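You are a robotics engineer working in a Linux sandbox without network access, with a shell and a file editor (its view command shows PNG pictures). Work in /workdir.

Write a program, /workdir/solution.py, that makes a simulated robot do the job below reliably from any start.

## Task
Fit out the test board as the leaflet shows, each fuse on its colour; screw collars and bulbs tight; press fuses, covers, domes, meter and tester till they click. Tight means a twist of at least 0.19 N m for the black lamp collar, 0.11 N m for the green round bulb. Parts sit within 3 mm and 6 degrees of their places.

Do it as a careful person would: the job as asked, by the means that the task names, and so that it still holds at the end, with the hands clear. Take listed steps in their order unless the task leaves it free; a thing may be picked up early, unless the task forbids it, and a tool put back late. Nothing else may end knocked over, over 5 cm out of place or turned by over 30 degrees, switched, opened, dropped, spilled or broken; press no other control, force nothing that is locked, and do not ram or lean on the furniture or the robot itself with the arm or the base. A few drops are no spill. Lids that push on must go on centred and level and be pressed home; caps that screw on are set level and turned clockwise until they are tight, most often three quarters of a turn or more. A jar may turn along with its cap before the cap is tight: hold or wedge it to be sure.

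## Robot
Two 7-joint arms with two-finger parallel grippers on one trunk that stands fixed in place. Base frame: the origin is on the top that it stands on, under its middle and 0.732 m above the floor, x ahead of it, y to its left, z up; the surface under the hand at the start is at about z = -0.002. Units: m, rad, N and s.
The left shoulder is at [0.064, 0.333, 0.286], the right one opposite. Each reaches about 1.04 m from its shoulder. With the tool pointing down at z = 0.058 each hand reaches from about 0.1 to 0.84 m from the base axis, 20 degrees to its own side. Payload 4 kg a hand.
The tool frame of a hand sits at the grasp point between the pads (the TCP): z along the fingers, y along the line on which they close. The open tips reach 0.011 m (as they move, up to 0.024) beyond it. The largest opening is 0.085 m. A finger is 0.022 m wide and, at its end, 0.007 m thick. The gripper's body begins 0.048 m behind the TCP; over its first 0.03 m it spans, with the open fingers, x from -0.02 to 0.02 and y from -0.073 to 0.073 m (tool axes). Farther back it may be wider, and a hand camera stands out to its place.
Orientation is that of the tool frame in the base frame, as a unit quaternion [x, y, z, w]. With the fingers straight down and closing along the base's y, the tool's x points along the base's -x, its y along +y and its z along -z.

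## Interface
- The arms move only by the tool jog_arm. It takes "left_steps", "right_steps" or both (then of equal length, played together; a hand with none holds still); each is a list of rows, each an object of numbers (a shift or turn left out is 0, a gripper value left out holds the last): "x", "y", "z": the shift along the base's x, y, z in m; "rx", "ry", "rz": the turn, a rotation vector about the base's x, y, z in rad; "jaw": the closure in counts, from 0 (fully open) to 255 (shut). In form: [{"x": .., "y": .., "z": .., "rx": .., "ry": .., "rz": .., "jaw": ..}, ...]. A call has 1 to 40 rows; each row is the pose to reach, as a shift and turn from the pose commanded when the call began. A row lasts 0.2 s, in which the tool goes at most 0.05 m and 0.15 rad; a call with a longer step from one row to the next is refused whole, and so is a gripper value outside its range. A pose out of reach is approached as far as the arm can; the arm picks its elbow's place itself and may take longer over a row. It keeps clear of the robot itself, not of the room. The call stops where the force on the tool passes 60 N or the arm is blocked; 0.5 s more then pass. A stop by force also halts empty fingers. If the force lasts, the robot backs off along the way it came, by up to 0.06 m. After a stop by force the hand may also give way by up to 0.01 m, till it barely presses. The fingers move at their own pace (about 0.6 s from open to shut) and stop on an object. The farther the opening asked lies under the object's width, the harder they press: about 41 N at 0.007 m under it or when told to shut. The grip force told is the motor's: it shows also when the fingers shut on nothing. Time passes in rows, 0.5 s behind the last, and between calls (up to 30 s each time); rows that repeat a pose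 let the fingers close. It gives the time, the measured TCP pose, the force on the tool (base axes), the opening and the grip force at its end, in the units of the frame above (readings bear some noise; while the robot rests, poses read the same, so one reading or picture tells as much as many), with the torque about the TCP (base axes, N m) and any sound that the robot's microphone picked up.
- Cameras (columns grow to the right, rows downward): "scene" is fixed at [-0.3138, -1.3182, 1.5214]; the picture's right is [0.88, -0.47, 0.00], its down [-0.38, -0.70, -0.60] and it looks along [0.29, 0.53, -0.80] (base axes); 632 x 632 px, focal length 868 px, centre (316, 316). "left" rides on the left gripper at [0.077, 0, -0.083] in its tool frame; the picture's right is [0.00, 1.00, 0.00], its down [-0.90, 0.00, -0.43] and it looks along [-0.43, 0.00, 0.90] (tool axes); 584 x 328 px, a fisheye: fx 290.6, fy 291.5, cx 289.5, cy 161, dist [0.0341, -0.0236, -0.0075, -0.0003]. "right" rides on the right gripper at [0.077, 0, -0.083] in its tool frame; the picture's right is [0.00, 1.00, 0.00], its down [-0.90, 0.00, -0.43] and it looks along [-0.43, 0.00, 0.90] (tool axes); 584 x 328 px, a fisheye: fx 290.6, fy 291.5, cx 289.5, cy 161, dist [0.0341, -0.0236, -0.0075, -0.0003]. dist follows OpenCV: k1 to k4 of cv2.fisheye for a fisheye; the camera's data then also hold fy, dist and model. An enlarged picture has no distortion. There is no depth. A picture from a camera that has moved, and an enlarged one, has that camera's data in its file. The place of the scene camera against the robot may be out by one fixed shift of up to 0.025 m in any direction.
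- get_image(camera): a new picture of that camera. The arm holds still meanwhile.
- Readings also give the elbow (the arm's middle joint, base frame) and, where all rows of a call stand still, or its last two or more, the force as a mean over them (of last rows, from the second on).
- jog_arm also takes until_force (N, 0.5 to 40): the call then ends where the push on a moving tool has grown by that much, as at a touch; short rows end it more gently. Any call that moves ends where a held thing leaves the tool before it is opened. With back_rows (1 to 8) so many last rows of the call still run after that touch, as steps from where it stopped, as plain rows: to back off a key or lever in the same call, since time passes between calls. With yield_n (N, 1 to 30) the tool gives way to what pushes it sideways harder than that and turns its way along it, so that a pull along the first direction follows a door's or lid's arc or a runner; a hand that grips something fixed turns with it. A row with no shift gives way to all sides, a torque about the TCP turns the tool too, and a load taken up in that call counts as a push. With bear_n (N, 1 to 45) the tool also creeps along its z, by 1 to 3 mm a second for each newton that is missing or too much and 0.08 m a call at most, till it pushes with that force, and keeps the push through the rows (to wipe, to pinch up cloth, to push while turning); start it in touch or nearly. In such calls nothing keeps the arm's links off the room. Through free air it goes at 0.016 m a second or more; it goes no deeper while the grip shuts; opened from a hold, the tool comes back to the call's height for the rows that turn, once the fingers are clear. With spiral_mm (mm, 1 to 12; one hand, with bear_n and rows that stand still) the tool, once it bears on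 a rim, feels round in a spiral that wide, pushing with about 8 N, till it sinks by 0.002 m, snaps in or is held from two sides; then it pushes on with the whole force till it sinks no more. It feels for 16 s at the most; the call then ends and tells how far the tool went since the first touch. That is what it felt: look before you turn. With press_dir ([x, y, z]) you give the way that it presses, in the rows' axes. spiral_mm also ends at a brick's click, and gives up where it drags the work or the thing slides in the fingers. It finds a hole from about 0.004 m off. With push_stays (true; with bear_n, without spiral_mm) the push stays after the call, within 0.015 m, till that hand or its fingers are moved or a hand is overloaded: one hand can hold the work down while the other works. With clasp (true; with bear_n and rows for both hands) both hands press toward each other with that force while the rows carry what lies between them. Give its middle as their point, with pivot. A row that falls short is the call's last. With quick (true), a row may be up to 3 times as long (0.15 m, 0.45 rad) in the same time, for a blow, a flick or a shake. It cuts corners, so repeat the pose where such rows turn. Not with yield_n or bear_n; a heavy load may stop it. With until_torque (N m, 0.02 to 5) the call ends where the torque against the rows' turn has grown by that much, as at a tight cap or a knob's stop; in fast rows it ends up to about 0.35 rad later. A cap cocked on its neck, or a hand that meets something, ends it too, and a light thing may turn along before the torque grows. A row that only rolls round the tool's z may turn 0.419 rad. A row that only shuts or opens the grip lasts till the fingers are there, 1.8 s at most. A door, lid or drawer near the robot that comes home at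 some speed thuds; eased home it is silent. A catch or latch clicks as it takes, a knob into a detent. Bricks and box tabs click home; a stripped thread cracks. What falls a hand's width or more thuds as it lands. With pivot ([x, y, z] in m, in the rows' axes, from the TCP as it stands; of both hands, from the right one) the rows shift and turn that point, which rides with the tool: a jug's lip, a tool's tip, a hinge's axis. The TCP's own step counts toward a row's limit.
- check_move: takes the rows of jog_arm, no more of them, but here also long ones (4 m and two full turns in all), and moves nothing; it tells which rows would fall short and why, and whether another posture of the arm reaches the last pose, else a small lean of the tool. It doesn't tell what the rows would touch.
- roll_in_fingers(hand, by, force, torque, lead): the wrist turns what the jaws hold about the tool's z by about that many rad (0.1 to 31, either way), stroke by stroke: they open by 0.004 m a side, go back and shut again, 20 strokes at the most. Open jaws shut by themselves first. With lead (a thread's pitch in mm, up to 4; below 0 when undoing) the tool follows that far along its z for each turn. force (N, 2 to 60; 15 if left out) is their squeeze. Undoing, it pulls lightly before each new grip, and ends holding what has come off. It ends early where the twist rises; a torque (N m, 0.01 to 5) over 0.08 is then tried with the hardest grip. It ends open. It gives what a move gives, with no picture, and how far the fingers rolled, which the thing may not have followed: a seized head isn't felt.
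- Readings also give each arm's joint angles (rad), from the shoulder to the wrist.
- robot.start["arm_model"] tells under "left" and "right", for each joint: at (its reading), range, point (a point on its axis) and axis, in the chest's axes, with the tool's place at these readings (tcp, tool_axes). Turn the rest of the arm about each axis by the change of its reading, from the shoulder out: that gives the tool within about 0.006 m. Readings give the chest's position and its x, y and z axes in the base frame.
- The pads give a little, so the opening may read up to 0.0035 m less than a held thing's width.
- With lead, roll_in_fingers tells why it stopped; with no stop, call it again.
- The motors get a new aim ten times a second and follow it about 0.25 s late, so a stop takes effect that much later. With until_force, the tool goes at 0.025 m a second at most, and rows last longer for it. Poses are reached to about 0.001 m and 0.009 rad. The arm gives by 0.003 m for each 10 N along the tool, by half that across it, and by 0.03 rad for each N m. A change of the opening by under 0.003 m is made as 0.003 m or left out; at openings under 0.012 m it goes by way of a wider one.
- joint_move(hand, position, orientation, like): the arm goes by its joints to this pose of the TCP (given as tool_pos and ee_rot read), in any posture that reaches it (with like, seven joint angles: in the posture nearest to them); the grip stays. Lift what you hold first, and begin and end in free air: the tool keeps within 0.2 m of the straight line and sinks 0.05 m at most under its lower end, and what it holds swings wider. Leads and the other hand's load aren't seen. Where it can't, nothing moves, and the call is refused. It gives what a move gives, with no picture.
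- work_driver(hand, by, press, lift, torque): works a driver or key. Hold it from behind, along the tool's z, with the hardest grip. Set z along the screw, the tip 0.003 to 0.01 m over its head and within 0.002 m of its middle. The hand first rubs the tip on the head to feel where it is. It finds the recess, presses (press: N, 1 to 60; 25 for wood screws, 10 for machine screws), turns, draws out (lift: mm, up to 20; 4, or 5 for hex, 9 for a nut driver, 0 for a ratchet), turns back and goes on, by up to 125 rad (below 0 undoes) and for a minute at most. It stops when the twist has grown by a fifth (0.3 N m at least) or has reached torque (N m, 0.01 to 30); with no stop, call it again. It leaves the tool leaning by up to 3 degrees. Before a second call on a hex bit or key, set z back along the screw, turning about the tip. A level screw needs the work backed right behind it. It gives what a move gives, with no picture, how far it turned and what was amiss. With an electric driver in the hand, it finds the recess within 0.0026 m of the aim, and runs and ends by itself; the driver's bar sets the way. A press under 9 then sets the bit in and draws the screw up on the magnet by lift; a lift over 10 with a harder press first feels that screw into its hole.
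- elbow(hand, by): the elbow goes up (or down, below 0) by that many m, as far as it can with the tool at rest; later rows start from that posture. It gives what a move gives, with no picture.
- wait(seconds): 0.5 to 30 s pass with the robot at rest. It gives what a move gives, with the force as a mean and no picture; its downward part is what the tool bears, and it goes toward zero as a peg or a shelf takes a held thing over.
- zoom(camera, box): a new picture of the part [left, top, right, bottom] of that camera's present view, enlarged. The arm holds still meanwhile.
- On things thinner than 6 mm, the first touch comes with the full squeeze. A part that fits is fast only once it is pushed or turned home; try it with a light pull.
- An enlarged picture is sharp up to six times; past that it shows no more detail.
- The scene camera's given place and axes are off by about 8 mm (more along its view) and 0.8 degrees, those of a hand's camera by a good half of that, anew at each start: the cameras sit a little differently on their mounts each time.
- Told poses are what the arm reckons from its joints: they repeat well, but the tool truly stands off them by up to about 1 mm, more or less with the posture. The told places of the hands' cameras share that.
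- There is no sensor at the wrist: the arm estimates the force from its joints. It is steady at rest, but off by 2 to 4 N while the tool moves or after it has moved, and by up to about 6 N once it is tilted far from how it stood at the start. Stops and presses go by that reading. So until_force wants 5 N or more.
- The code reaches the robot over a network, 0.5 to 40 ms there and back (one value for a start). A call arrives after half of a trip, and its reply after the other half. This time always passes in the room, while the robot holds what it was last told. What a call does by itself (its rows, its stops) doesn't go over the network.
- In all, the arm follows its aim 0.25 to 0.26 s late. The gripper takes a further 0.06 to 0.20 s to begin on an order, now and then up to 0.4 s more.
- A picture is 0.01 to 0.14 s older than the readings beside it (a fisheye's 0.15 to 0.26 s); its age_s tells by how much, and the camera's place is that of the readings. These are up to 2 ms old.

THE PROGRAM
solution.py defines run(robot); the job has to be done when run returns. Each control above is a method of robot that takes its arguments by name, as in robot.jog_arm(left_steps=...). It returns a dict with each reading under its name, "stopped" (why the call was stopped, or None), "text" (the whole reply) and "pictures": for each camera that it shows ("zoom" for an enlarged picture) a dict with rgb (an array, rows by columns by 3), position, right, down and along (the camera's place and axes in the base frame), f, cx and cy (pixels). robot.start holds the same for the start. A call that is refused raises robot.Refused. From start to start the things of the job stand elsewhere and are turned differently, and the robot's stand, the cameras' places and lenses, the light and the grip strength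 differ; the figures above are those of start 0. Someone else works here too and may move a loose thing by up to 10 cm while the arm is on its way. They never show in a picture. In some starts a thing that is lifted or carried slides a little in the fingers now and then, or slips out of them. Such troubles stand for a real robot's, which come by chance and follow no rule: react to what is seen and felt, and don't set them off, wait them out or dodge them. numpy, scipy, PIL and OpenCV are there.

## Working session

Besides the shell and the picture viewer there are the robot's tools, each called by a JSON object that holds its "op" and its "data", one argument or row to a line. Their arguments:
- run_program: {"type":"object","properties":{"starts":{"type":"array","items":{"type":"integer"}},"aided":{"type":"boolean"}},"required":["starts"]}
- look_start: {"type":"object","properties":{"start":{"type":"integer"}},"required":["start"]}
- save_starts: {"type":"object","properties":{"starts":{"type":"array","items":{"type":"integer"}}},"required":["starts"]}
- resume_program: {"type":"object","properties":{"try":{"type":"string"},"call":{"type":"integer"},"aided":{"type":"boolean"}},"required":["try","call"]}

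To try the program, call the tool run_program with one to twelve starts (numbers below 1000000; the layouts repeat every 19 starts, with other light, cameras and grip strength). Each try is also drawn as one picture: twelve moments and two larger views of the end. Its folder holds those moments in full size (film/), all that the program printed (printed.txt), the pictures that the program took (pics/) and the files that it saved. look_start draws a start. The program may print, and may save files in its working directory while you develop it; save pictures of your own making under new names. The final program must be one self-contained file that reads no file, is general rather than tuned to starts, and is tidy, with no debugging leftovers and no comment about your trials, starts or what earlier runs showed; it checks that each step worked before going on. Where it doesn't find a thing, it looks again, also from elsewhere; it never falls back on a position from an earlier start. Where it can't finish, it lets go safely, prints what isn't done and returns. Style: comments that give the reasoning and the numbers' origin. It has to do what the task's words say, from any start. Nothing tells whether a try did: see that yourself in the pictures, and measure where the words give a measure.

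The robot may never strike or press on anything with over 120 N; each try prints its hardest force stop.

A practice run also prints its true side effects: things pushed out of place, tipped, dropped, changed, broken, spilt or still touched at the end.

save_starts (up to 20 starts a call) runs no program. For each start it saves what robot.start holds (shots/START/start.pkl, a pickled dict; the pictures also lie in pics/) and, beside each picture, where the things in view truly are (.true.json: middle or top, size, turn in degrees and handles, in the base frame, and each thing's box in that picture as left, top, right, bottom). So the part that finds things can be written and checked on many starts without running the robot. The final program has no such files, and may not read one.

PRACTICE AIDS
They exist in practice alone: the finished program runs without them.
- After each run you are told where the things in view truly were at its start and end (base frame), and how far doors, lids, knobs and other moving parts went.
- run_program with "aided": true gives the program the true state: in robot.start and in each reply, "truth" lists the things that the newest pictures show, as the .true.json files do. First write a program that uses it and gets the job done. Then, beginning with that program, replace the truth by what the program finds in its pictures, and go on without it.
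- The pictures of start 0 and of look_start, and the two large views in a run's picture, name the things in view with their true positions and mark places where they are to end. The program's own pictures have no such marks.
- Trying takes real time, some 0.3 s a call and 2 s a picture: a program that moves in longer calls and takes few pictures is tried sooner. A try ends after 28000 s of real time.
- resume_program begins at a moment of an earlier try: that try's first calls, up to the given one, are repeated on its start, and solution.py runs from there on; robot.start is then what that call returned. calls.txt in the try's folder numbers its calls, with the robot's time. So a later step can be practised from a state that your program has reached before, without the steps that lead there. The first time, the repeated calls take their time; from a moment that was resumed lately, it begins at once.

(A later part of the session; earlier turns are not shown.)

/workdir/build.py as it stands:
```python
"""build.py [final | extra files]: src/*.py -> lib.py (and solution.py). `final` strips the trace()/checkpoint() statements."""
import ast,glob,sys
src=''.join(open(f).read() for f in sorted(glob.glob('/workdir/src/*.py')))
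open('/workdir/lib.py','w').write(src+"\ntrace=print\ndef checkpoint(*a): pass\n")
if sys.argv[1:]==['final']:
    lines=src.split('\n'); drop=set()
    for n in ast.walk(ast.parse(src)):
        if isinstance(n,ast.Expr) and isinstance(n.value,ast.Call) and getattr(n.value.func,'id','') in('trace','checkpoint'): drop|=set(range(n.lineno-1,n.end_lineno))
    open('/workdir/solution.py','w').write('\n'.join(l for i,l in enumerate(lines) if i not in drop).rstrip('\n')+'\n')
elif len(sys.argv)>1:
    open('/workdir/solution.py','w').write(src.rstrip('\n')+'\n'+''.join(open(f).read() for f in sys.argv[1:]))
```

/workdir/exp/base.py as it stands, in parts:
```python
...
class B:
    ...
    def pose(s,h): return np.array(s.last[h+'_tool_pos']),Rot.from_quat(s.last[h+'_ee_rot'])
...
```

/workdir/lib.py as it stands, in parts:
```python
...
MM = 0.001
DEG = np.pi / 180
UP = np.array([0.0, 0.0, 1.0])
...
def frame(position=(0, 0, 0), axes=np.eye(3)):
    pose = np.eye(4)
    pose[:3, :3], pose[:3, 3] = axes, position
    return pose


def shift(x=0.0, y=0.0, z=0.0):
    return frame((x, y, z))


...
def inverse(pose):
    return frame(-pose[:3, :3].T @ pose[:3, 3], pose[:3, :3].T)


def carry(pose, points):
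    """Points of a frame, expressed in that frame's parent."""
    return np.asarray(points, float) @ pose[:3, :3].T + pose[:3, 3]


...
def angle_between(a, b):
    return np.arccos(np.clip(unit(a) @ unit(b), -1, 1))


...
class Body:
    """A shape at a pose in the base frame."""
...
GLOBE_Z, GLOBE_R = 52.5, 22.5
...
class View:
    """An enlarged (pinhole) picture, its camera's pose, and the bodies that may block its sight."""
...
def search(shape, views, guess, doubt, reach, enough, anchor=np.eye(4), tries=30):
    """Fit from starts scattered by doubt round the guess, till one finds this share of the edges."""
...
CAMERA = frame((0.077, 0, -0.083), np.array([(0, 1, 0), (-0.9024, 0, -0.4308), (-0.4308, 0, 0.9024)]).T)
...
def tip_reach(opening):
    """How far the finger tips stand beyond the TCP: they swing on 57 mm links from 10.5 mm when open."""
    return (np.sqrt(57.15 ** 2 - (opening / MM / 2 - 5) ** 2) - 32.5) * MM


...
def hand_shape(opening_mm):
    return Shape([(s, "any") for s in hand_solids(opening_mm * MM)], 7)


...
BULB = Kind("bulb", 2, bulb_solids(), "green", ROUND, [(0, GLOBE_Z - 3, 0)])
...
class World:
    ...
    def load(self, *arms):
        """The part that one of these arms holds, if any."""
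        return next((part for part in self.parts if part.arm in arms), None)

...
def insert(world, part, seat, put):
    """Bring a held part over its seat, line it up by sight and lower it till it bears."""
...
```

View /workdir/view/a.png

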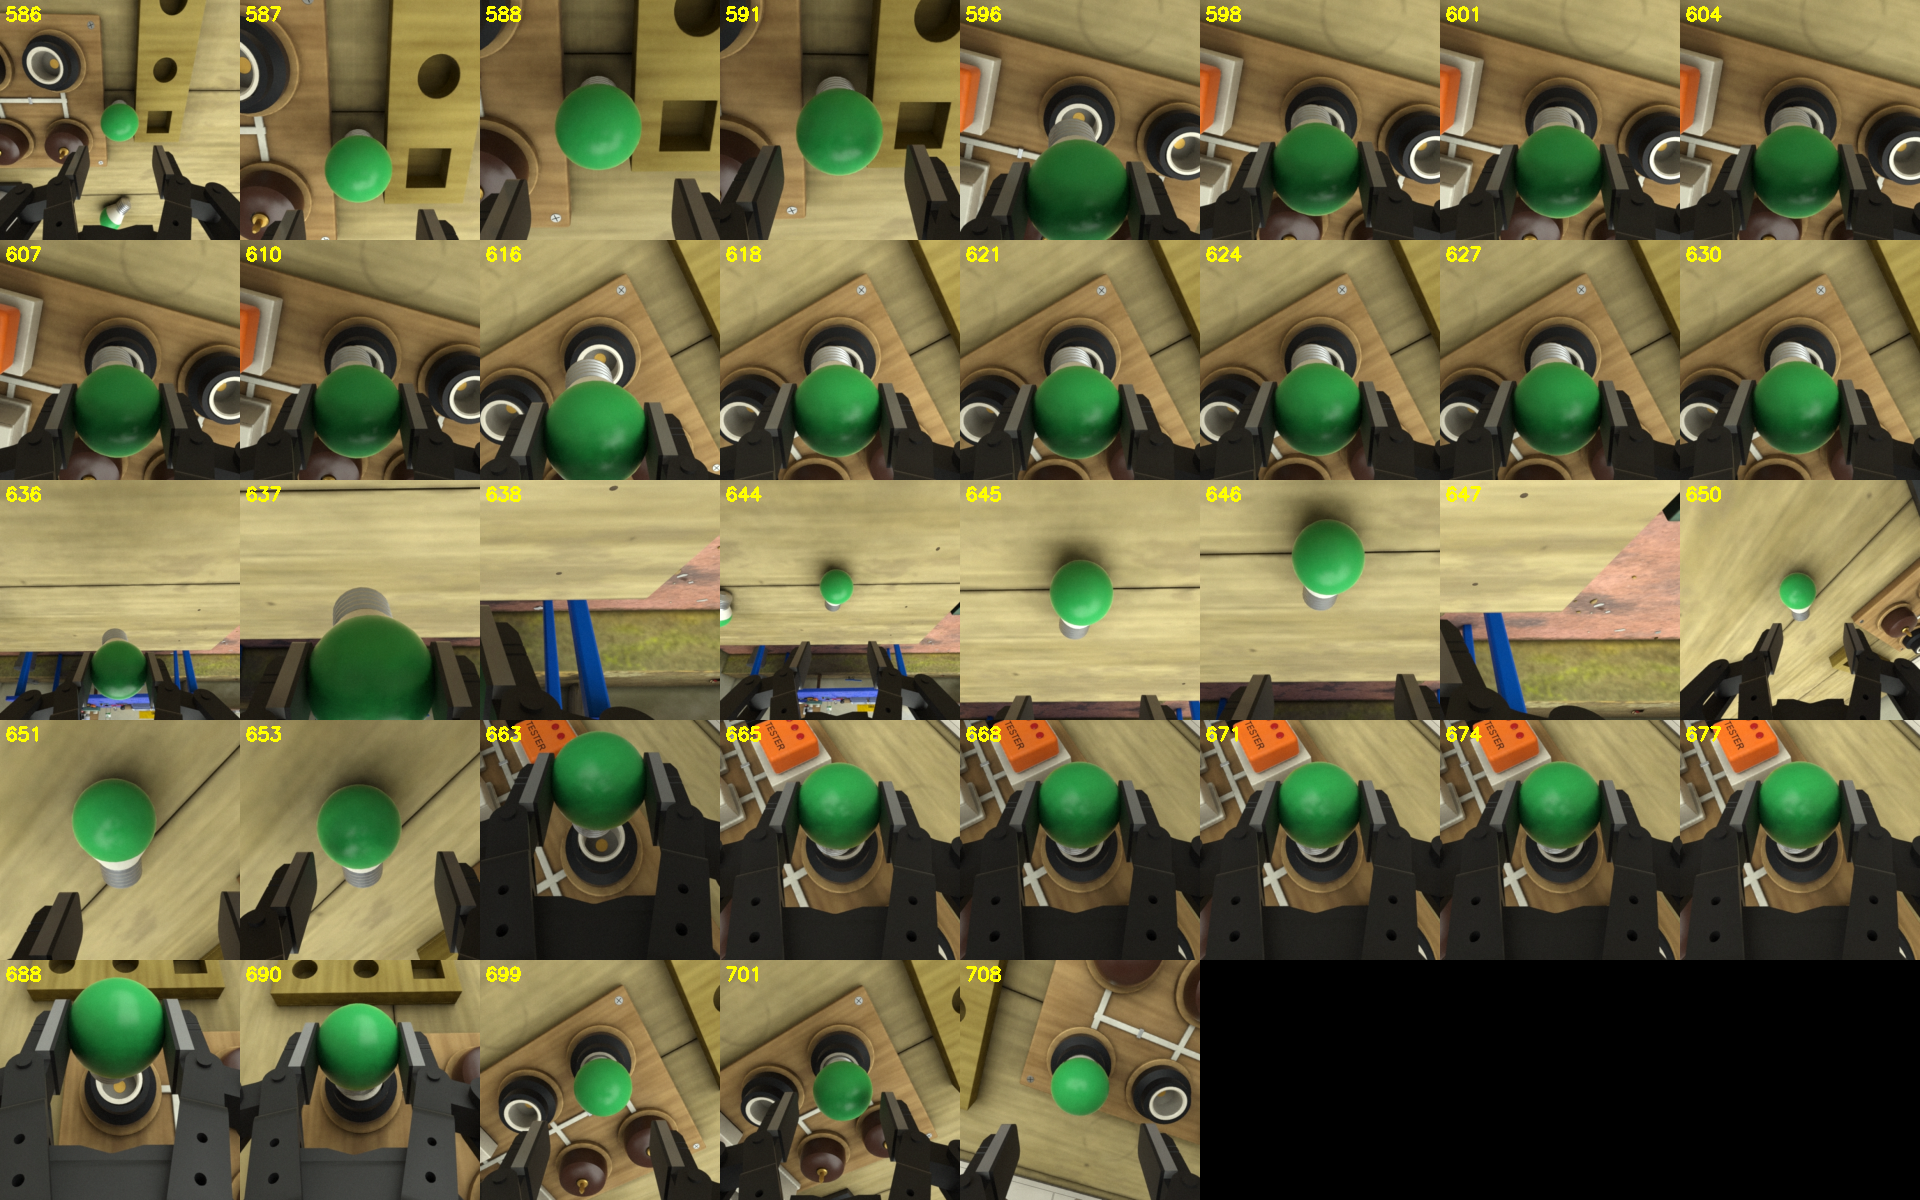

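View /workdir/view/b.png

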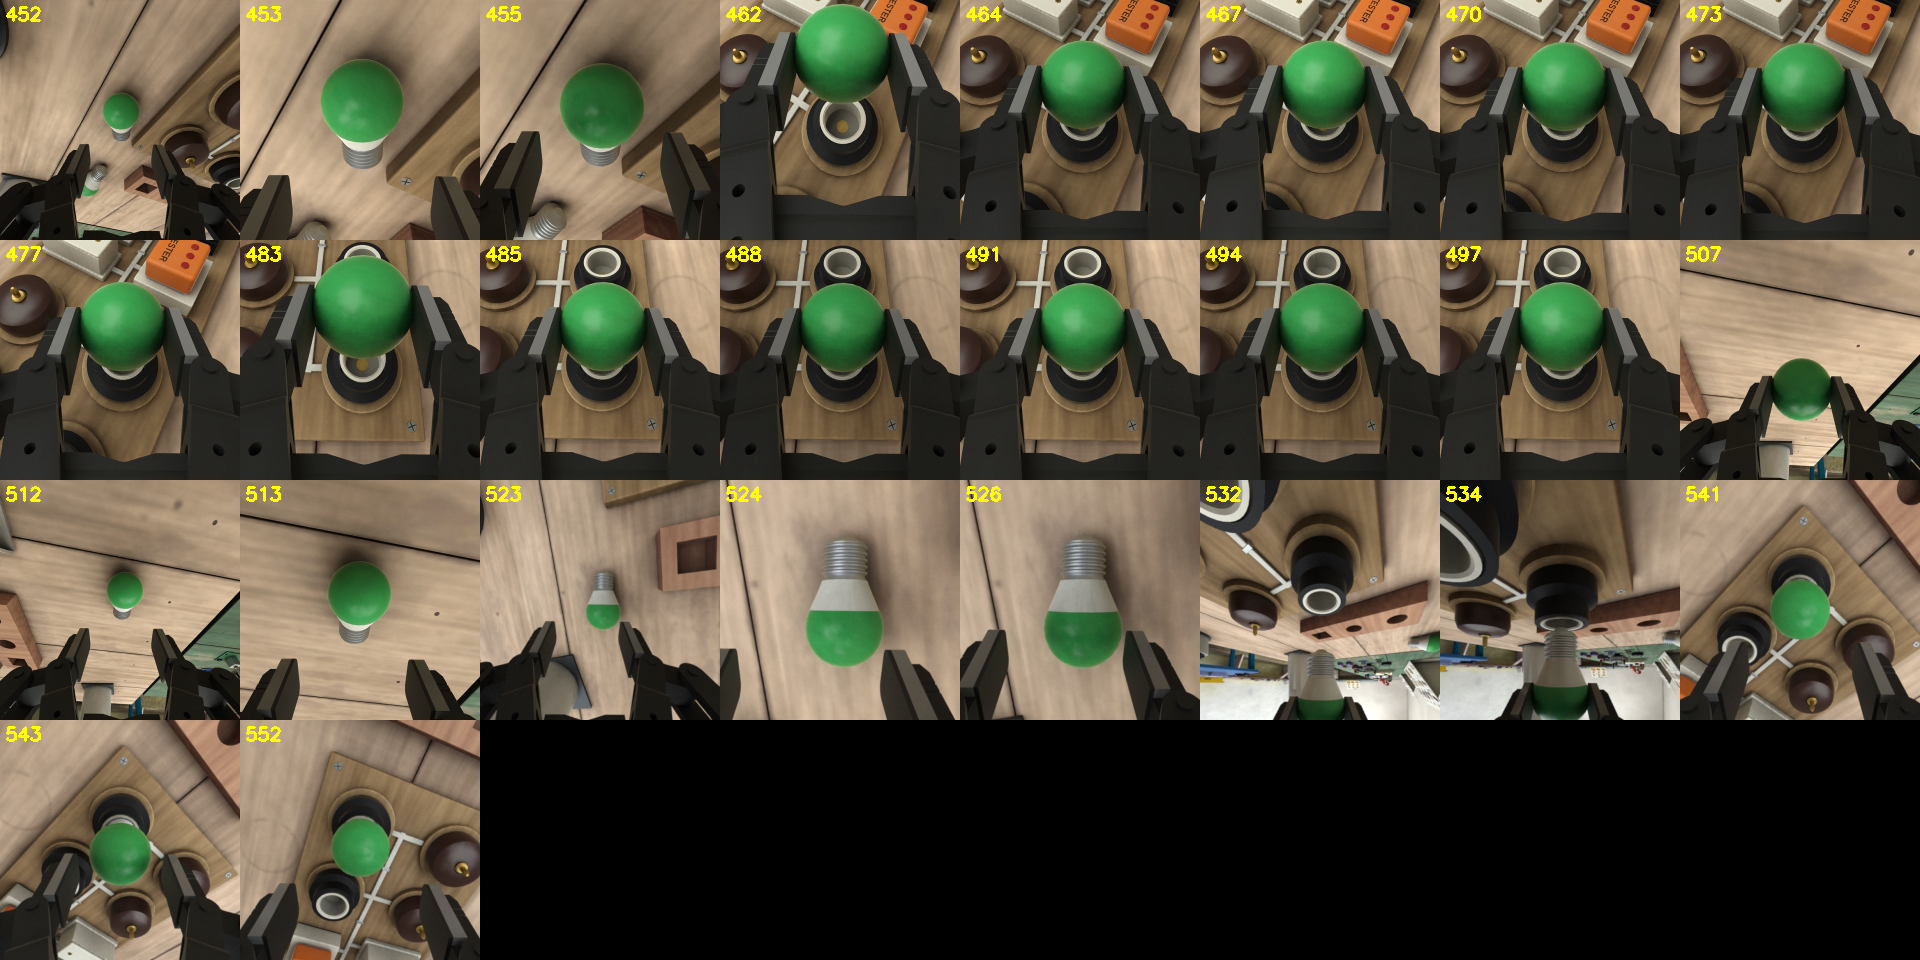

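```bash
cd /workdir && cp solution.py /tmp/solution_037.py && sed -n 420,545p solution.py; cat runs/037_start228/pics/598_zoom.json
```

```text
    def project(self, points):
        local = (points - self.pose[:3, 3]) @ self.pose[:3, :3]
        return self.f * local[..., :2] / np.maximum(local[..., 2:], 5 * MM) + self.centre

    def on_plane(self, pixels, z):
        """Where the rays of these pixels meet the level plane at height z."""
        slopes = (np.asarray(pixels, float) - self.centre) / self.f
        rays = np.concatenate([slopes, np.ones_like(slopes[..., :1])], -1) @ self.pose[:3, :3].T
        return self.pose[:3, 3] + rays * (z - self.pose[2, 3]) / np.minimum(rays[..., 2:], -0.01)

    def scale_at(self, point):
        """Pixels per metre at a point."""
        return self.f / max((point - self.pose[:3, 3]) @ self.pose[:3, 2], 0.03)

    def frames(self, points):
        pixels = self.project(points)
        return np.all((pixels > 3) & (pixels < len(self.rgb) - 4), -1)

    def sees(self, points, *more_blockers):
        seen = self.frames(points)
        for body in [*more_blockers, *self.blockers]:
            seen[seen] = ~body.hides(points[seen], self.pose[:3, 3])
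        return seen

    def edge_samples(self, shape, pose, most=2000):
        """The shape's edge samples in sight: their indices, pixels and normals in the picture."""
        eye = carry(inverse(pose), self.pose[:3, 3])
        i = shape.edges_facing(eye)
        i = i[self.frames(carry(pose, shape.edge[i]))]
        # An edge seen nearly end on has no direction in the picture.
        i = i[np.abs(np.sum(shape.tangent[i] * unit(eye - shape.edge[i]), 1)) < 0.94]
        i = i[::1 + len(i) // most]
        i = i[self.sees(carry(pose, shape.edge[i]), Body(shape, pose))]
        pixels = self.project(carry(pose, shape.edge[i]))
        along = unit(self.project(carry(pose, shape.edge[i] + 0.1 * MM * shape.tangent[i])) - pixels)
        return i, pixels, along[:, ::-1] * (1, -1)

    def colour_match(self, shape, pose, offsets=np.zeros((1, 2))):
        """The share of the shape's faces in sight that show their colour, with the shape moved by these pixels."""
        i = shape.spots_facing(carry(inverse(pose), self.pose[:3, 3]))
        i = i[np.isin(shape.colours[i], list(self.tints))]
        upward = shape.facing[i] @ pose[2, :3] > 0.1
        i = i[upward] if upward.any() else i  # steep faces mirror the bench
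        i = i[::1 + len(i) // 150]
        i = i[self.sees(carry(pose, shape.spot[i]), Body(shape, pose))]
        pixels = self.project(carry(pose, shape.spot[i]))[:, None] + offsets
        columns, rows = np.clip(pixels.round().astype(int), 0, len(self.rgb) - 1).transpose(2, 0, 1)
        hits = np.zeros(len(offsets))
        for colour in set(shape.colours[i]):
            hits += self.tints[colour][rows, columns][shape.colours[i] == colour].sum(0)
        return hits / max(len(i), 1)

    def edge_peaks(self, pixels, normals, reach):
        """Along each normal, the four strongest changes of colour: offsets (px) and strengths (0 to 1)."""
        stride = max(reach / 14, 0.7)
        offsets = np.arange(-16, 17) * stride
        smooth = self.blurred(max(0.6 * stride, 0.7))
        line = pixels[:, None] + offsets[:, None] * normals[:, None]
        aside = 2 * stride * (normals[:, ::-1] * (1, -1))[:, None]
        profile = sum(sample(smooth, line + k * aside) for k in (-1, 0, 1)) / 3
        change = np.linalg.norm(profile[:, 2:] - profile[:, :-2], axis=2)
        before, here, after = change[:, :-2], change[:, 1:-1], change[:, 2:]
        peak = np.where((here > before) & (here >= after), here, 0)
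        place = offsets[2:-2] + stride * np.clip((after - before) / (4 * here - 2 * (before + after) + 1e-9), -1, 1)
        best = np.argsort(-peak, 1)[:, :4]
        peak, place = np.take_along_axis(peak, best, 1), np.take_along_axis(place, best, 1)
        return place, peak ** 4 / (peak ** 4 + 0.1 ** 4)  # wood grain stays under about 0.06


def fit(shape, views, pose, doubt, reach, anchor=np.eye(4), guess=None):
    """Move a shape till its edges lie on the pictures' edges.

    The pose may differ from guess (the starting pose if left out) by about doubt: three shifts and three
    turns in the frame anchor, which rides with the shape. reach (m) is how far off an edge may be at first.
    Returns the pose and the share of the edges in sight that were found.
    """
    guess = (pose if guess is None else guess) @ anchor
    stiffness = np.diag(1 / np.square(doubt))
    support = 0.0
    for width in np.geomspace(reach, min(reach, 0.6 * MM), 4):
        slopes, places, strengths, grain = [], [], [], []
        pivot = pose @ anchor
        for view in views:
            i, pixels, normals = view.edge_samples(shape, pose)
            if len(i) < 8:
                continue
            local = carry(inverse(anchor), shape.edge[i])
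            scale = view.scale_at(carry(pivot, local.mean(0)))
            moved = [view.project(carry(nudged(pivot, 1e-5 * axis), local)) - pixels for axis in np.eye(6)]
            slopes.append(np.sum(np.array(moved) * normals, 2).T / (1e-5 * scale))
            place, strength = view.edge_peaks(pixels, normals, 1.5 * width * scale)
            places.append(place / scale)
            strengths.append(strength)
            grain.append(np.full((len(i), 1), 1 / scale))
        if not slopes:
            return pose, 0.0
        slopes, places, strengths, grain = map(np.vstack, (slopes, places, strengths, grain))
        drift, step = step_between(guess, pivot), np.zeros(6)
        for blur in np.geomspace(0.7 * width, 0.35 * width, 10):
            # Each sample is drawn to the peaks near it; one with no peak nearby counts for little.
            blur = np.hypot(blur, 0.6 * grain)
            pull = strengths * np.exp(-0.5 * ((places - (slopes @ step)[:, None]) / blur) ** 2)
            total = pull.sum(1) + 1e-9
            weight = total / (total + 0.3) / blur[:, 0] ** 2 / 10  # neighbouring samples err together
            step = np.linalg.solve((slopes.T * weight) @ slopes + stiffness,
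                                   (slopes.T * weight) @ ((pull * places).sum(1) / total) - stiffness @ drift)
        pose = nudged(pivot, step) @ inverse(anchor)
        miss = np.abs(places - (slopes @ step)[:, None])
        support = float(np.mean(np.max(strengths * (miss < np.hypot(0.5 * MM, 1.2 * grain)), 1)))
    return pose, support


def search(shape, views, guess, doubt, reach, enough, anchor=np.eye(4), tries=30):
    """Fit from starts scattered by doubt round the guess, till one finds this share of the edges."""
    scatter = np.random.default_rng(0).normal(size=(tries, 6)) * doubt * np.linspace(0, 1.5, tries)[:, None] ** 0.5
    best = guess, 0.0
    for step in scatter:
        found = fit(shape, views, nudged(guess @ anchor, step) @ inverse(anchor), doubt, reach, anchor, guess)
        if found[1] > best[1]:
            best = max(found, fit(shape, views, found[0], doubt, reach, anchor, guess), key=lambda f: f[1])
        if best[1] > enough:
            break
    return best

# ----------------------------------------------------------------------------
# The robot's body: its arms' kinematics and the room that it takes up
{"position": [0.3799, -0.384, 0.2068], "right": [0.2786, -0.9604, -0.0043], "down": [-0.9229, -0.269, 0.2755], "along": [-0.2657, -0.0727, -0.9613], "f": 628.7, "cx": 298.4, "cy": 278.1, "age_s": 0.249}
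```

```bash
cd /workdir && cat src/45_kinds.py; sed -n '/^def calibrate/,/^def [a-z_]*(/p' src/65_setup.py
```

```text
# ----------------------------------------------------------------------------
# The kinds of part, how each can be held, and where it belongs
# ----------------------------------------------------------------------------

ROUND = 24  # a round part is tried at every 15 degrees
PINCH_DEPTH = 8.0  # mm from the finger tips to the middle of the pinch
LEANS = np.array(sorted([*range(-63, 64, 9), *range(76, 181, 13), *range(-76, -180, -13)], key=abs)) * DEG
Hold = namedtuple("Hold", "pose width opening cost")  # the tool's pose in the part's frame


def laid(shape, pose):
    """The pose, shifted so that the shape touches the plane z = 0 with its middle over the origin."""
    return shift(*-Body(shape, pose).middle[:2], -carry(pose, shape.outline)[:, 2].min()) @ pose


def rests(shape, turns):
    """The ways a shape can lie by itself on a level top, the most upright first."""
    poses = {}
    for side in (np.eye(4), turn(z=np.pi / 2))[:1 if turns == ROUND else 2]:
        hull = ConvexHull(carry(side, shape.outline)[:, ::2].round(6))
        weight = carry(side, shape.spot.mean(0))[::2]
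        for (a, b), (x, z, _) in zip(hull.points[hull.simplices], hull.equations):
            steady = min((weight - a) @ unit(b - a), (weight - b) @ unit(a - b)) > 4.5 * MM
            if steady and (turns == 1 or x > -1e-6):
                pose = turn(y=np.arctan2(x, -z)) @ side
                poses[tuple(pose[2].round(2))] = laid(shape, pose)
    return sorted(poses.values(), key=lambda pose: -pose[2, 2])


def pinch_at(shape, closing, height, lean):
    """The middle of a pinch, in the tool's axes. A leaning finger dips its corner, 6 mm off its middle line."""
    height += 6 * abs(np.sin(lean)) - (PINCH_DEPTH - 5) * (1 - np.cos(lean))
    if abs(lean) > np.pi / 2:  # for a part on its head, the tips have to stop short of its top
        height = min(height, shape.high[2] / MM - PINCH_DEPTH - 6.5)
    return shift(z=height * MM) @ pointing(closing * DEG, lean)


def pad_stops(shape, pinch, margin=0):
    """How far from the middle each of the 22 mm wide pads meets a shape, leaving out this margin of them (mm)."""
    x, y, z = carry(inverse(pinch), shape.spot).T
    y = y[(np.abs(x) < (11 - margin) * MM) & (z < (PINCH_DEPTH - margin) * MM)]
    return y.max(initial=0), -y.min(initial=0)


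def hold_on(shape, pinch, width, cost):
    """The hold for a pinch. The fingers come with 5 mm to spare on each side."""
    opening = min(2 * max(pad_stops(shape, pinch)) + 10 * MM, FULLY_OPEN)
    return Hold(pinch @ shift(z=PINCH_DEPTH * MM - tip_reach(width)), width, opening, cost)


class Kind:
    """A sort of part.

    turns: in how many turns about its z it is the same. Each grip gives the closing line's turn from the
    part's y (degrees), the pinch's height (mm) and a cost for the less sure ones.
    """

    def __init__(self, name, count, solids, colour, turns, grips):
        self.name, self.count, self.colour, self.turns = name, count, colour, turns
        self.shape = Shape(solids, 1.2)
        self.spins = np.array([turn(z=2 * np.pi * k / turns) for k in range(turns)])
        self.rests = rests(self.shape, turns)
        pinches = [(pinch_at(self.shape, *grip, lean), cost) for lean in LEANS for *grip, cost in grips]
        self.pinches = [(pinch, sum(pad_stops(self.shape, pinch)), cost) for pinch, cost in pinches]
        self.holds = [hold_on(self.shape, *pinch) for pinch in self.pinches]

    def rough_holds(self, pose, skew):
        """Pinches from above at random, up to 20 mm off the middle and so many rad askew. The part turns in them."""
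        downward = [(pinch, width) for pinch, width, _ in self.pinches if (pose @ pinch)[2, 2] < 0 or self.turns > 1]
        for k in CHANCE.integers(len(downward), size=4000 // self.turns):
            (pinch, width), (aside, back) = downward[k], CHANCE.uniform(-1, 1, 2) * min(4 * skew, 1)
            pinch = nudged(pinch, [20 * MM * aside, 0, 20 * MM * back, *skew * unit(CHANCE.normal(size=3))])
            if min(pad_stops(self.shape, pinch, margin=5)) > width / 2 - 1 * MM:
                yield hold_on(self.shape, pinch, width, aside ** 2 + back ** 2 + 5 * skew)

    def alike(self, pose):
        """All poses in which the part would look and fit the same."""
        return pose @ self.spins


# Each pinch is as low as the bench and the part's place on the board leave room for the tips.
FUSES = {colour: Kind(f"{colour} fuse", 1, fuse_solids(colour), colour, 2, [(0, 11, 0), (90, 11, 2)])
         for colour in ("blue", "yellow", "red")}
COVER = Kind("fuse cover", 3, cover_solids(), "white", 2, [(0, 18, 0), (0, 28, 0.5), (90, 20, 1)])
SWITCH = Kind("switch", 2, switch_solids(), "white", 2, [(closing, 15, 0) for closing in range(0, 180, 15)])
DOME = Kind("switch dome", 2, dome_solids(), "brown", ROUND, [(0, 10.5, 0)])
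METER = Kind("meter", 1, meter_solids(), "dark", 1, [(closing, 29, 0) for closing in range(0, 360, 90)])
TESTER = Kind("tester", 1, tester_solids(), "orange", 1, [(closing, 33, 0) for closing in range(0, 360, 90)])
HOLDER = Kind("lamp holder", 2, holder_solids(), "white", ROUND, [(0, 18, 0)])
COLLAR = Kind("lamp collar", 2, collar_solids(), "dark", ROUND, [(0, 25, 0)])
BULB = Kind("bulb", 2, bulb_solids(), "green", ROUND, [(0, GLOBE_Z - 3, 0)])
KINDS = (*FUSES.values(), COVER, SWITCH, DOME, METER, TESTER, HOLDER, COLLAR, BULB)


class Seat:
    """A part's place on the board (mm), and what makes it fast there.

    entry: from how high above its place it begins to go in. A part that gets lower than inside before it
    bears has passed all rims, and has only clips or a thread ahead.
    """

    def __init__(self, kind, x, y, z, entry, inside, clicks=False, twist=0.0):
        self.kind, self.pose = kind, shift(x * MM, y * MM, z * MM)
        self.entry, self.inside, self.clicks, self.twist = entry * MM, inside * MM, clicks, twist
        self.part, self.arm, self.done = None, None, False  # what was put on it, and by which arm


def leaflet_steps(colours):
    """Steps 2 to 10 of the leaflet. To the task's twists comes twice the 0.17 N m by which a reading may be off."""
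    return [[Seat(FUSES[colour], -ROW, y, 26.2, 16, 10, clicks=True) for colour, y in zip(colours, FUSE_Y)],
            [Seat(COVER, -ROW, y, PLINTH_TOP, 24, 8, clicks=True) for y in FUSE_Y],
            [Seat(SWITCH, -ROW, y, PLINTH_TOP, 5, 3) for y in RING_Y],
            [Seat(DOME, -ROW, y, PLINTH_TOP, 39, 8, clicks=True) for y in RING_Y],
            [Seat(METER, ROW, METER_Y, BOARD_TOP + 1, 19, 8, clicks=True)],
            [Seat(TESTER, ROW, SOCKET_Y, SOCKET_TOP - 19, 19, 13.5, clicks=True)],
            [Seat(HOLDER, ROW, y, PLINTH_TOP, 5, 3) for y in RING_Y],
            [Seat(COLLAR, ROW, y, PLINTH_TOP, 30, 8, twist=0.19 + 0.35) for y in RING_Y],
            [Seat(BULB, ROW, y, PLINTH_TOP + 4, 26, 11, twist=0.11 + 0.35) for y in RING_Y]]
def calibrate(world, arm):
    """Find how a camera truly sits on its hand, and with that where the board truly is.

    Seen from several sides the board must come out level and in one place, and the open fingers must come
    out on the tool. Each misfit is divided by how well it can be measured.
    """
    board, sightings, pads = world.board, [], []

    def misfits(x):
        pose = nudged(board.pose, x[6:])
        return np.concatenate(
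            [step_between(pose, nudged(told, x[:6]) @ seen) / (4e-4, 4e-4, 8e-4, 3e-3, 3e-3, 1e-3)
             for told, seen in sightings]
            + [step_between(tool, nudged(told, x[:6]) @ seen)[:3] / 2e-4 for tool, told, seen in pads]
            + [pose[2, :2] / 1e-3, x[:3] / 5e-3, x[3:6] / 1e-2])

    arm.fingers(FULLY_OPEN)
    for k, swivel in enumerate(np.array([100, 0, -100, -50, 50, 150]) * DEG):
        distance, lean = (0.5, CAMERA_LEAN) if k % 2 else (0.36, 0.0)
        go_look(world, arm, board.middle, distance, lean, swivel)
        view = world.view(arm, board.middle, 0.68 * distance).without(board)
        pose, support = search(BOARD, [view], board.pose, [0.01] * 3 + [0.02] * 3, 8 * MM, 0.7)
        trace("calibrate", arm.hand, round(support, 2))
        if support > 0.55:
            sightings.append((view.told, inverse(view.pose) @ pose))
        if len(sightings) >= 3:
            x = least_squares(misfits, np.zeros(12), x_scale=MM).x
            view.pose, view.blockers = nudged(view.told, x[:6]), []
            pose, support = search(PADS, [view], arm.pose, [0.003] * 6, 3 * MM, 0.75, CAMERA)
            pads[:] = [(arm.pose, view.told, inverse(view.pose) @ pose)]
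            x = least_squares(misfits, x, x_scale=MM).x
            trace("pads", round(support, 2), x * 1e3, np.abs(misfits(x)).max())
            if support > 0.5 and np.abs(misfits(x)).max() < 8:
                arm.mount_error, pose = nudged(np.eye(4), x[:6]), nudged(board.pose, x[6:])
                board.pose, world.bench = frame(pose[:3, 3]) @ turn(z=heading(pose)), pose[2, 3]
                trace("board", pose[:3, 3] * 1e3, heading(pose) / DEG)
                return
    raise Setback(f"the {arm.hand} camera's pictures of the board do not agree")


def find_fixtures(world):
```

```bash
cd /workdir && grep -n "CAMERA =" -A4 solution.py; grep -n "def view" -A22 solution.py; grep -n "def hand_shape\|def hand_solids\|def tip_reach\|def pointing" -A6 solution.py | head -60; cat replay.py; cat exp/spy.py
```

```text
556:CAMERA = frame((0.077, 0, -0.083), np.array([(0, 1, 0), (-0.9024, 0, -0.4308), (-0.4308, 0, 0.9024)]).T)
557-CAMERA_LEAN = np.arcsin(0.4308)
558-FULLY_OPEN = 0.085
559-
560-
1004:    def view(self, arm, target, radius):
1005-        if load := self.load(arm):
1006-            load.pose = arm.pose @ load.in_hand
1007-        blockers = arm.bodies() + self.other(arm).bodies() + self.fixtures + self.parts
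1008-        return View(arm.picture(target, radius), arm.mount_error, blockers)
1009-
1010-    def room(self, points, limit, but=None, more=()):
1011-        """How near the points come to anything that stands on the bench, up to limit."""
1012-        low, high = points.min(0) - limit, points.max(0) + limit
1013-        for body in [*self.fixtures, *self.parts, *more]:
1014-            middle = body.middle
1015-            if body is not but and np.linalg.norm(np.clip(middle, low, high) - middle) < body.shape.radius:
1016-                limit = min(limit, body.distance(points, max(limit, 0)))
1017-        return limit
1018-
1019-    def cramp(self, tool, hold, part, spare=1 * MM):
1020-        """A cost for how closely things stand round a hand that is open over a part; inf if it has no room."""
1021-        fingers, rest = (carry(tool, points) for points in hand_points(round(hold.opening / MM)))
1022-        if fingers[:, 2].min() < self.bench + spare or rest[:, 2].min() < self.bench + 6 * spare:
1023-            return np.inf
1024-        cost = 0.0
1025-        for points, least, ample in ((fingers, 2 * spare - 1 * MM, 6 * MM), (rest, 6 * spare, 30 * MM)):
1026-            room = self.room(points, ample, part)
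561:def pointing(yaw, lean=0.0):
562-    """A tool orientation: fingers down, then leant about their closing line (camera side up), then turned."""
563-    return turn(z=yaw) @ turn(y=np.pi + lean)
564-
565-
566-def zyz_angles(axes):
567-    """Both sets of z-y-z angles for a stack of rotation matrices."""
--
619:def tip_reach(opening):
620-    """How far the finger tips stand beyond the TCP: they swing on 57 mm links from 10.5 mm when open."""
621-    return (np.sqrt(57.15 ** 2 - (opening / MM / 2 - 5) ** 2) - 32.5) * MM
622-
623-
624:def hand_solids(opening):
625-    """The hand's outline in the tool frame (mm), measured in side views of it."""
626-    y, tip = opening / MM / 2, tip_reach(opening) / MM
627-    solids = [block((-20, 20), (-44, 44), (-100, -48)),                         # palm
628-              lathe([(38, -98), (38, -262), (50, -290), (50, -350)], sides=16),  # body and wrist
629-              block((-53, -30), (-22, 22), (-121, -82)),                        # box on its back
630-              np.vstack([block((70, 94), (-13, 13), (-114, -80)), block((94, 105), (-13, 13), (-114, -100))]),
--
643:def hand_shape(opening_mm):
644-    return Shape([(s, "any") for s in hand_solids(opening_mm * MM)], 7)
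645-
646-
647-@functools.cache
648-def hand_points(opening_mm):
649-    """Points all over the fingers, which pass things by a millimetre or two, and sparser ones over the rest."""
from data import *
def calls(run):
    f=open(f'/workdir/runs/{run}/calls.pkl','rb'); out=[]
    try:
        while 1: out.append(pickle.load(f))
    except EOFError: return out
def unpack(rep):
    return dict(rep,pictures={c:dict(p,rgb=cv2.imdecode(p['rgb'],1)) for c,p in rep['pictures'].items()})
class End(BaseException): pass
class Replay:
    class Refused(Exception): pass
    def __init__(s,run): s.C=calls(run); s.start=unpack(s.C[0][2]); s.i=0; s.n=0
    def __getattr__(s,name):
        def call(**kw):
            s.i+=1
            if s.i>=len(s.C) or s.C[s.i][0]!=name: raise End(s.n,name)
            rep=s.C[s.i][2]
            if isinstance(rep,str): raise s.Refused(rep)
            s.n+=1; return unpack(rep)
        return call


import pickle as _pickle, time as _time, traceback as _tb
_LOG=open('log.txt','w',buffering=1)
np.set_printoptions(precision=2,suppress=True,linewidth=200)
def log(*a): print(*a,file=_LOG)
trace=log
def snapshot(world,steps):
    sh=[BOARD,RACK,LEAFLET,WALL,OTHER_WORK]
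    return dict(bench=world.bench,mount=[a.mount_error for a in world.arms],lens=[{k:a.lens[k] for k in('f','cx','cy')} for a in world.arms],fix=[(sh.index(b.shape),b.pose) for b in world.fixtures[1:]],
      parts=[(KINDS.index(p.kind),p.pose,p.askew,p.fitted) for p in world.parts],done=[[s.done for s in st] for st in steps])
def restore(robot,d):
    world=World(robot); steps=world.steps; sh=[BOARD,RACK,LEAFLET,WALL,OTHER_WORK]
    world.fixtures[1:]=[Body(sh[i],p) for i,p in d['fix']]; world.board=world.fixtures[1]; world.bench=d['bench']
    for a,m,l in zip(world.arms,d['mount'],d['lens']): a.mount_error=m; a.lens=dict(a.lens,**l)
    for k,p,a,f in d['parts']: world.parts.append(Part(KINDS[k],p,a)); world.parts[-1].fitted=f
    for st,D in zip(steps,d['done']):
        for s,x in zip(st,D):
            s.done=x; s.arm=world.arms[1]; s.part=next((p for p in world.parts if p.fitted and p.kind is s.kind and apart(p.pose,world.board.pose@s.pose)<.035),None)
    return world,steps
_SNAP={}
_STEPS=[]
class Overtime(BaseException): pass
_T0=_time.time()
def checkpoint(world):
    steps=world.steps
    n=world.arms[0].robot.n; _SNAP[n]=snapshot(world,steps); _pickle.dump(_SNAP,open('snap.pkl','wb')); log('CHECKPOINT',n,'cpu %.0f real %.0f'%(_time.process_time(),_time.time()-_T0))
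class Spy:
    def __init__(s,r):
        s.r,s.start,s.Refused=r,r.start,r.Refused; s.f=open('calls.pkl','wb'); s.n=0; s.truth={}
        if 'left' not in s.start['pictures']: s.start=dict(s.start,pictures={h:dict(rgb=np.zeros((328,584,3),np.uint8),f=290.6,cx=289.5,cy=161) for h in HANDS})
        s.keep('start',{},s.start)
    def keep(s,name,kw,rep):
        if isinstance(rep,dict):
            for t in rep.get('truth',[]) or []: s.truth[(t['name'],tuple(np.round(t['centre'][:2],2)))]=t
            rep=dict(rep); rep['pictures']={c:dict(p,rgb=cv2.imencode('.jpg',p['rgb'],[cv2.IMWRITE_JPEG_QUALITY,97,cv2.IMWRITE_JPEG_SAMPLING_FACTOR,cv2.IMWRITE_JPEG_SAMPLING_FACTOR_444])[1]) for c,p in (rep.get('pictures') or {}).items()}
        _pickle.dump((name,kw,rep),s.f); s.f.flush()
    def __getattr__(s,name):
        def call(**kw):
            if _time.time()-_T0>3600 or s.n>900: raise Overtime
            try: rep=getattr(s.r,name)(**kw)
            except s.Refused as e:
                log('  #',name,'REFUSED',str(e)[:300]); s.keep(name,kw,str(e)); raise
            s.n+=1; s.keep(name,kw,rep)
            h=kw.get('hand') or kw.get('camera') or ('left' if 'left_steps' in kw else 'right')
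            o={k:v for k,v in kw.items() if k not in('left_steps','right_steps','hand','camera','position','orientation','like','box')}
            if name=='zoom': log('  #%d zoom'%s.n,h[0]); return rep
            if name=='jog_arm': r=kw[h+'_steps']; o['rows']=len(r); o['dz']=round(r[-1]['z']*1e3,1)
            extra=[l for l in rep['text'].split('\n') if l.strip() and not l.startswith(('left_','right_','chest','t:','truth','left joints','right joints','stops so far'))]; extra=[l.split('; the commanded')[0].replace('the force on the tool changed by as much as was asked','touch') for l in extra]; o.pop('press_dir',0)
            if h+'_tool_pos' in rep: log('  #%d %.1f'%(s.n,rep['t']),name,h[0],o,np.array(rep[h+'_tool_pos'])*1e3,'F',rep[h+'_ft_force'],'Tz',rep[h+'_ft_torque'][2],'w %.1f'%(rep[h+'_grip_width']*1e3),rep[h+'_grip_force'],' | '.join(extra)[:500])
            else: log('  #%d'%s.n,name,h[0],' | '.join(extra)[:500])
            return rep
        return call
_run=run
def run(robot):
    t=_time.process_time()
    try: _run(Spy(robot))
    except (Exception,Overtime): log(_tb.format_exc()); print('CRASH')
    log('cpu %.0f real %.0f'%(_time.process_time()-t,_time.time()-_T0))
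```

```bash
cd /workdir && python3 build.py && cat > /tmp/b228.py <<'E'
import sys; sys.path.insert(0,'/workdir')
from replay import *
import json
np.set_printoptions(precision=1,suppress=True)
ims=[]
for run,nums in (('037_start228',[596,598,604,618,627,663,665,674,688,690]),('037_start229',[462,464,477,483,485,532,534])):
  for n in nums:
    p=json.load(open(f'runs/{run}/pics/{n}_zoom.json')); p['rgb']=cv2.imread(f'runs/{run}/pics/{n}_zoom.png')[...,::-1].copy()
    v=View(p); tool=v.pose@inverse(CAMERA)
    v.blockers=[Body(hand_shape(44),tool)]
    g=carry(tool,[0,0,tip_reach(.045)-.008-.002])
    guess=frame(g-GLOBE_Z*MM*UP); anc=shift(z=GLOBE_Z*MM)
    a,sa=search(BULB.shape,[v],guess,(.005,.005,.005,.001,.001,.001),5*MM,.95,anc,tries=20)
    b,sb=search(BULB.shape,[v],a,(.003,.003,.003,.08,.08,.001),3*MM,.95,anc,tries=40)
    print(run,n,'upright %.2f free %.2f'%(sa,sb),'tilt in tool axes (deg)',np.cross(UP,b[:3,2])@tool[:3,:3]/DEG,'lean %.0f'%(angle_between(tool[:3,2],-UP)/DEG),'globe in tool',carry(inverse(tool)@b,[0,0,GLOBE_Z*MM])*1e3)
E
python3 /tmp/b228.py
```

```text
037_start228 596 upright 0.84 free 0.86 tilt in tool axes (deg) [-0.9 -0.9 -0.1] lean 9 globe in tool [-2.8 -3.2 22.3]
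037_start228 598 upright 0.83 free 0.86 tilt in tool axes (deg) [0.6 1.7 0.1] lean 10 globe in tool [-3.5 -3.1 23.6]
037_start228 604 upright 0.86 free 0.87 tilt in tool axes (deg) [-0.4 -1.1 -0.1] lean 9 globe in tool [-2.9 -3.3 22.1]
037_start228 618 upright 0.90 free 0.89 tilt in tool axes (deg) [3.  1.5 0.5] lean 9 globe in tool [-3.4 -3.2 23.2]
037_start228 627 upright 0.90 free 0.92 tilt in tool axes (deg) [-2.9  3.3 -0.5] lean 9 globe in tool [-3.3 -3.2 23. ]
037_start228 663 upright 0.88 free 0.95 tilt in tool axes (deg) [-0.   3.3  0. ] lean 63 globe in tool [-4.4 -3.3 25.7]
037_start228 665 upright 0.71 free 0.74 tilt in tool axes (deg) [ 0.7 -0.9  1.3] lean 60 globe in tool [ 1.2 -4.9 16.9]
037_start228 674 upright 0.67 free 0.76 tilt in tool axes (deg) [-0.3 -4.  -0.4] lean 60 globe in tool [ 0.8 -4.8 17.7]
037_start228 688 upright 0.94 free 0.94 tilt in tool axes (deg) [-0.2  0.  -0.3] lean 60 globe in tool [-4.  -3.2 25.5]
037_start228 690 upright 0.93 free 0.93 tilt in tool axes (deg) [-0.3 -0.3 -0.4] lean 60 globe in tool [-3.7 -3.1 25.1]
037_start229 462 upright 0.87 free 0.96 tilt in tool axes (deg) [-0.2  3.5 -0.5] lean 63 globe in tool [ 4.7  1.2 17.9]
037_start229 464 upright 0.97 free 0.96 tilt in tool axes (deg) [0.  0.3 0. ] lean 60 globe in tool [ 4.6  1.1 17.9]
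037_start229 477 upright 0.95 free 0.96 tilt in tool axes (deg) [ 0.1 -0.7  0.2] lean 58 globe in tool [ 4.6  1.2 17.9]
037_start229 483 upright 0.93 free 0.93 tilt in tool axes (deg) [ 0.1 -0.   0.1] lean 59 globe in tool [ 4.9  1.2 17.7]
037_start229 485 upright 0.97 free 0.97 tilt in tool axes (deg) [ 0.2 -0.2  0.3] lean 58 globe in tool [ 5.   1.2 17.6]
037_start229 532 upright 0.63 free 0.63 tilt in tool axes (deg) [-0.   0.5  0.1] lean 63 globe in tool [ 4.3 -1.7 13.3]
037_start229 534 upright 0.66 free 0.67 tilt in tool axes (deg) [-0.   0.8  0.1] lean 62 globe in tool [ 4.4 -1.8 13.1]
```

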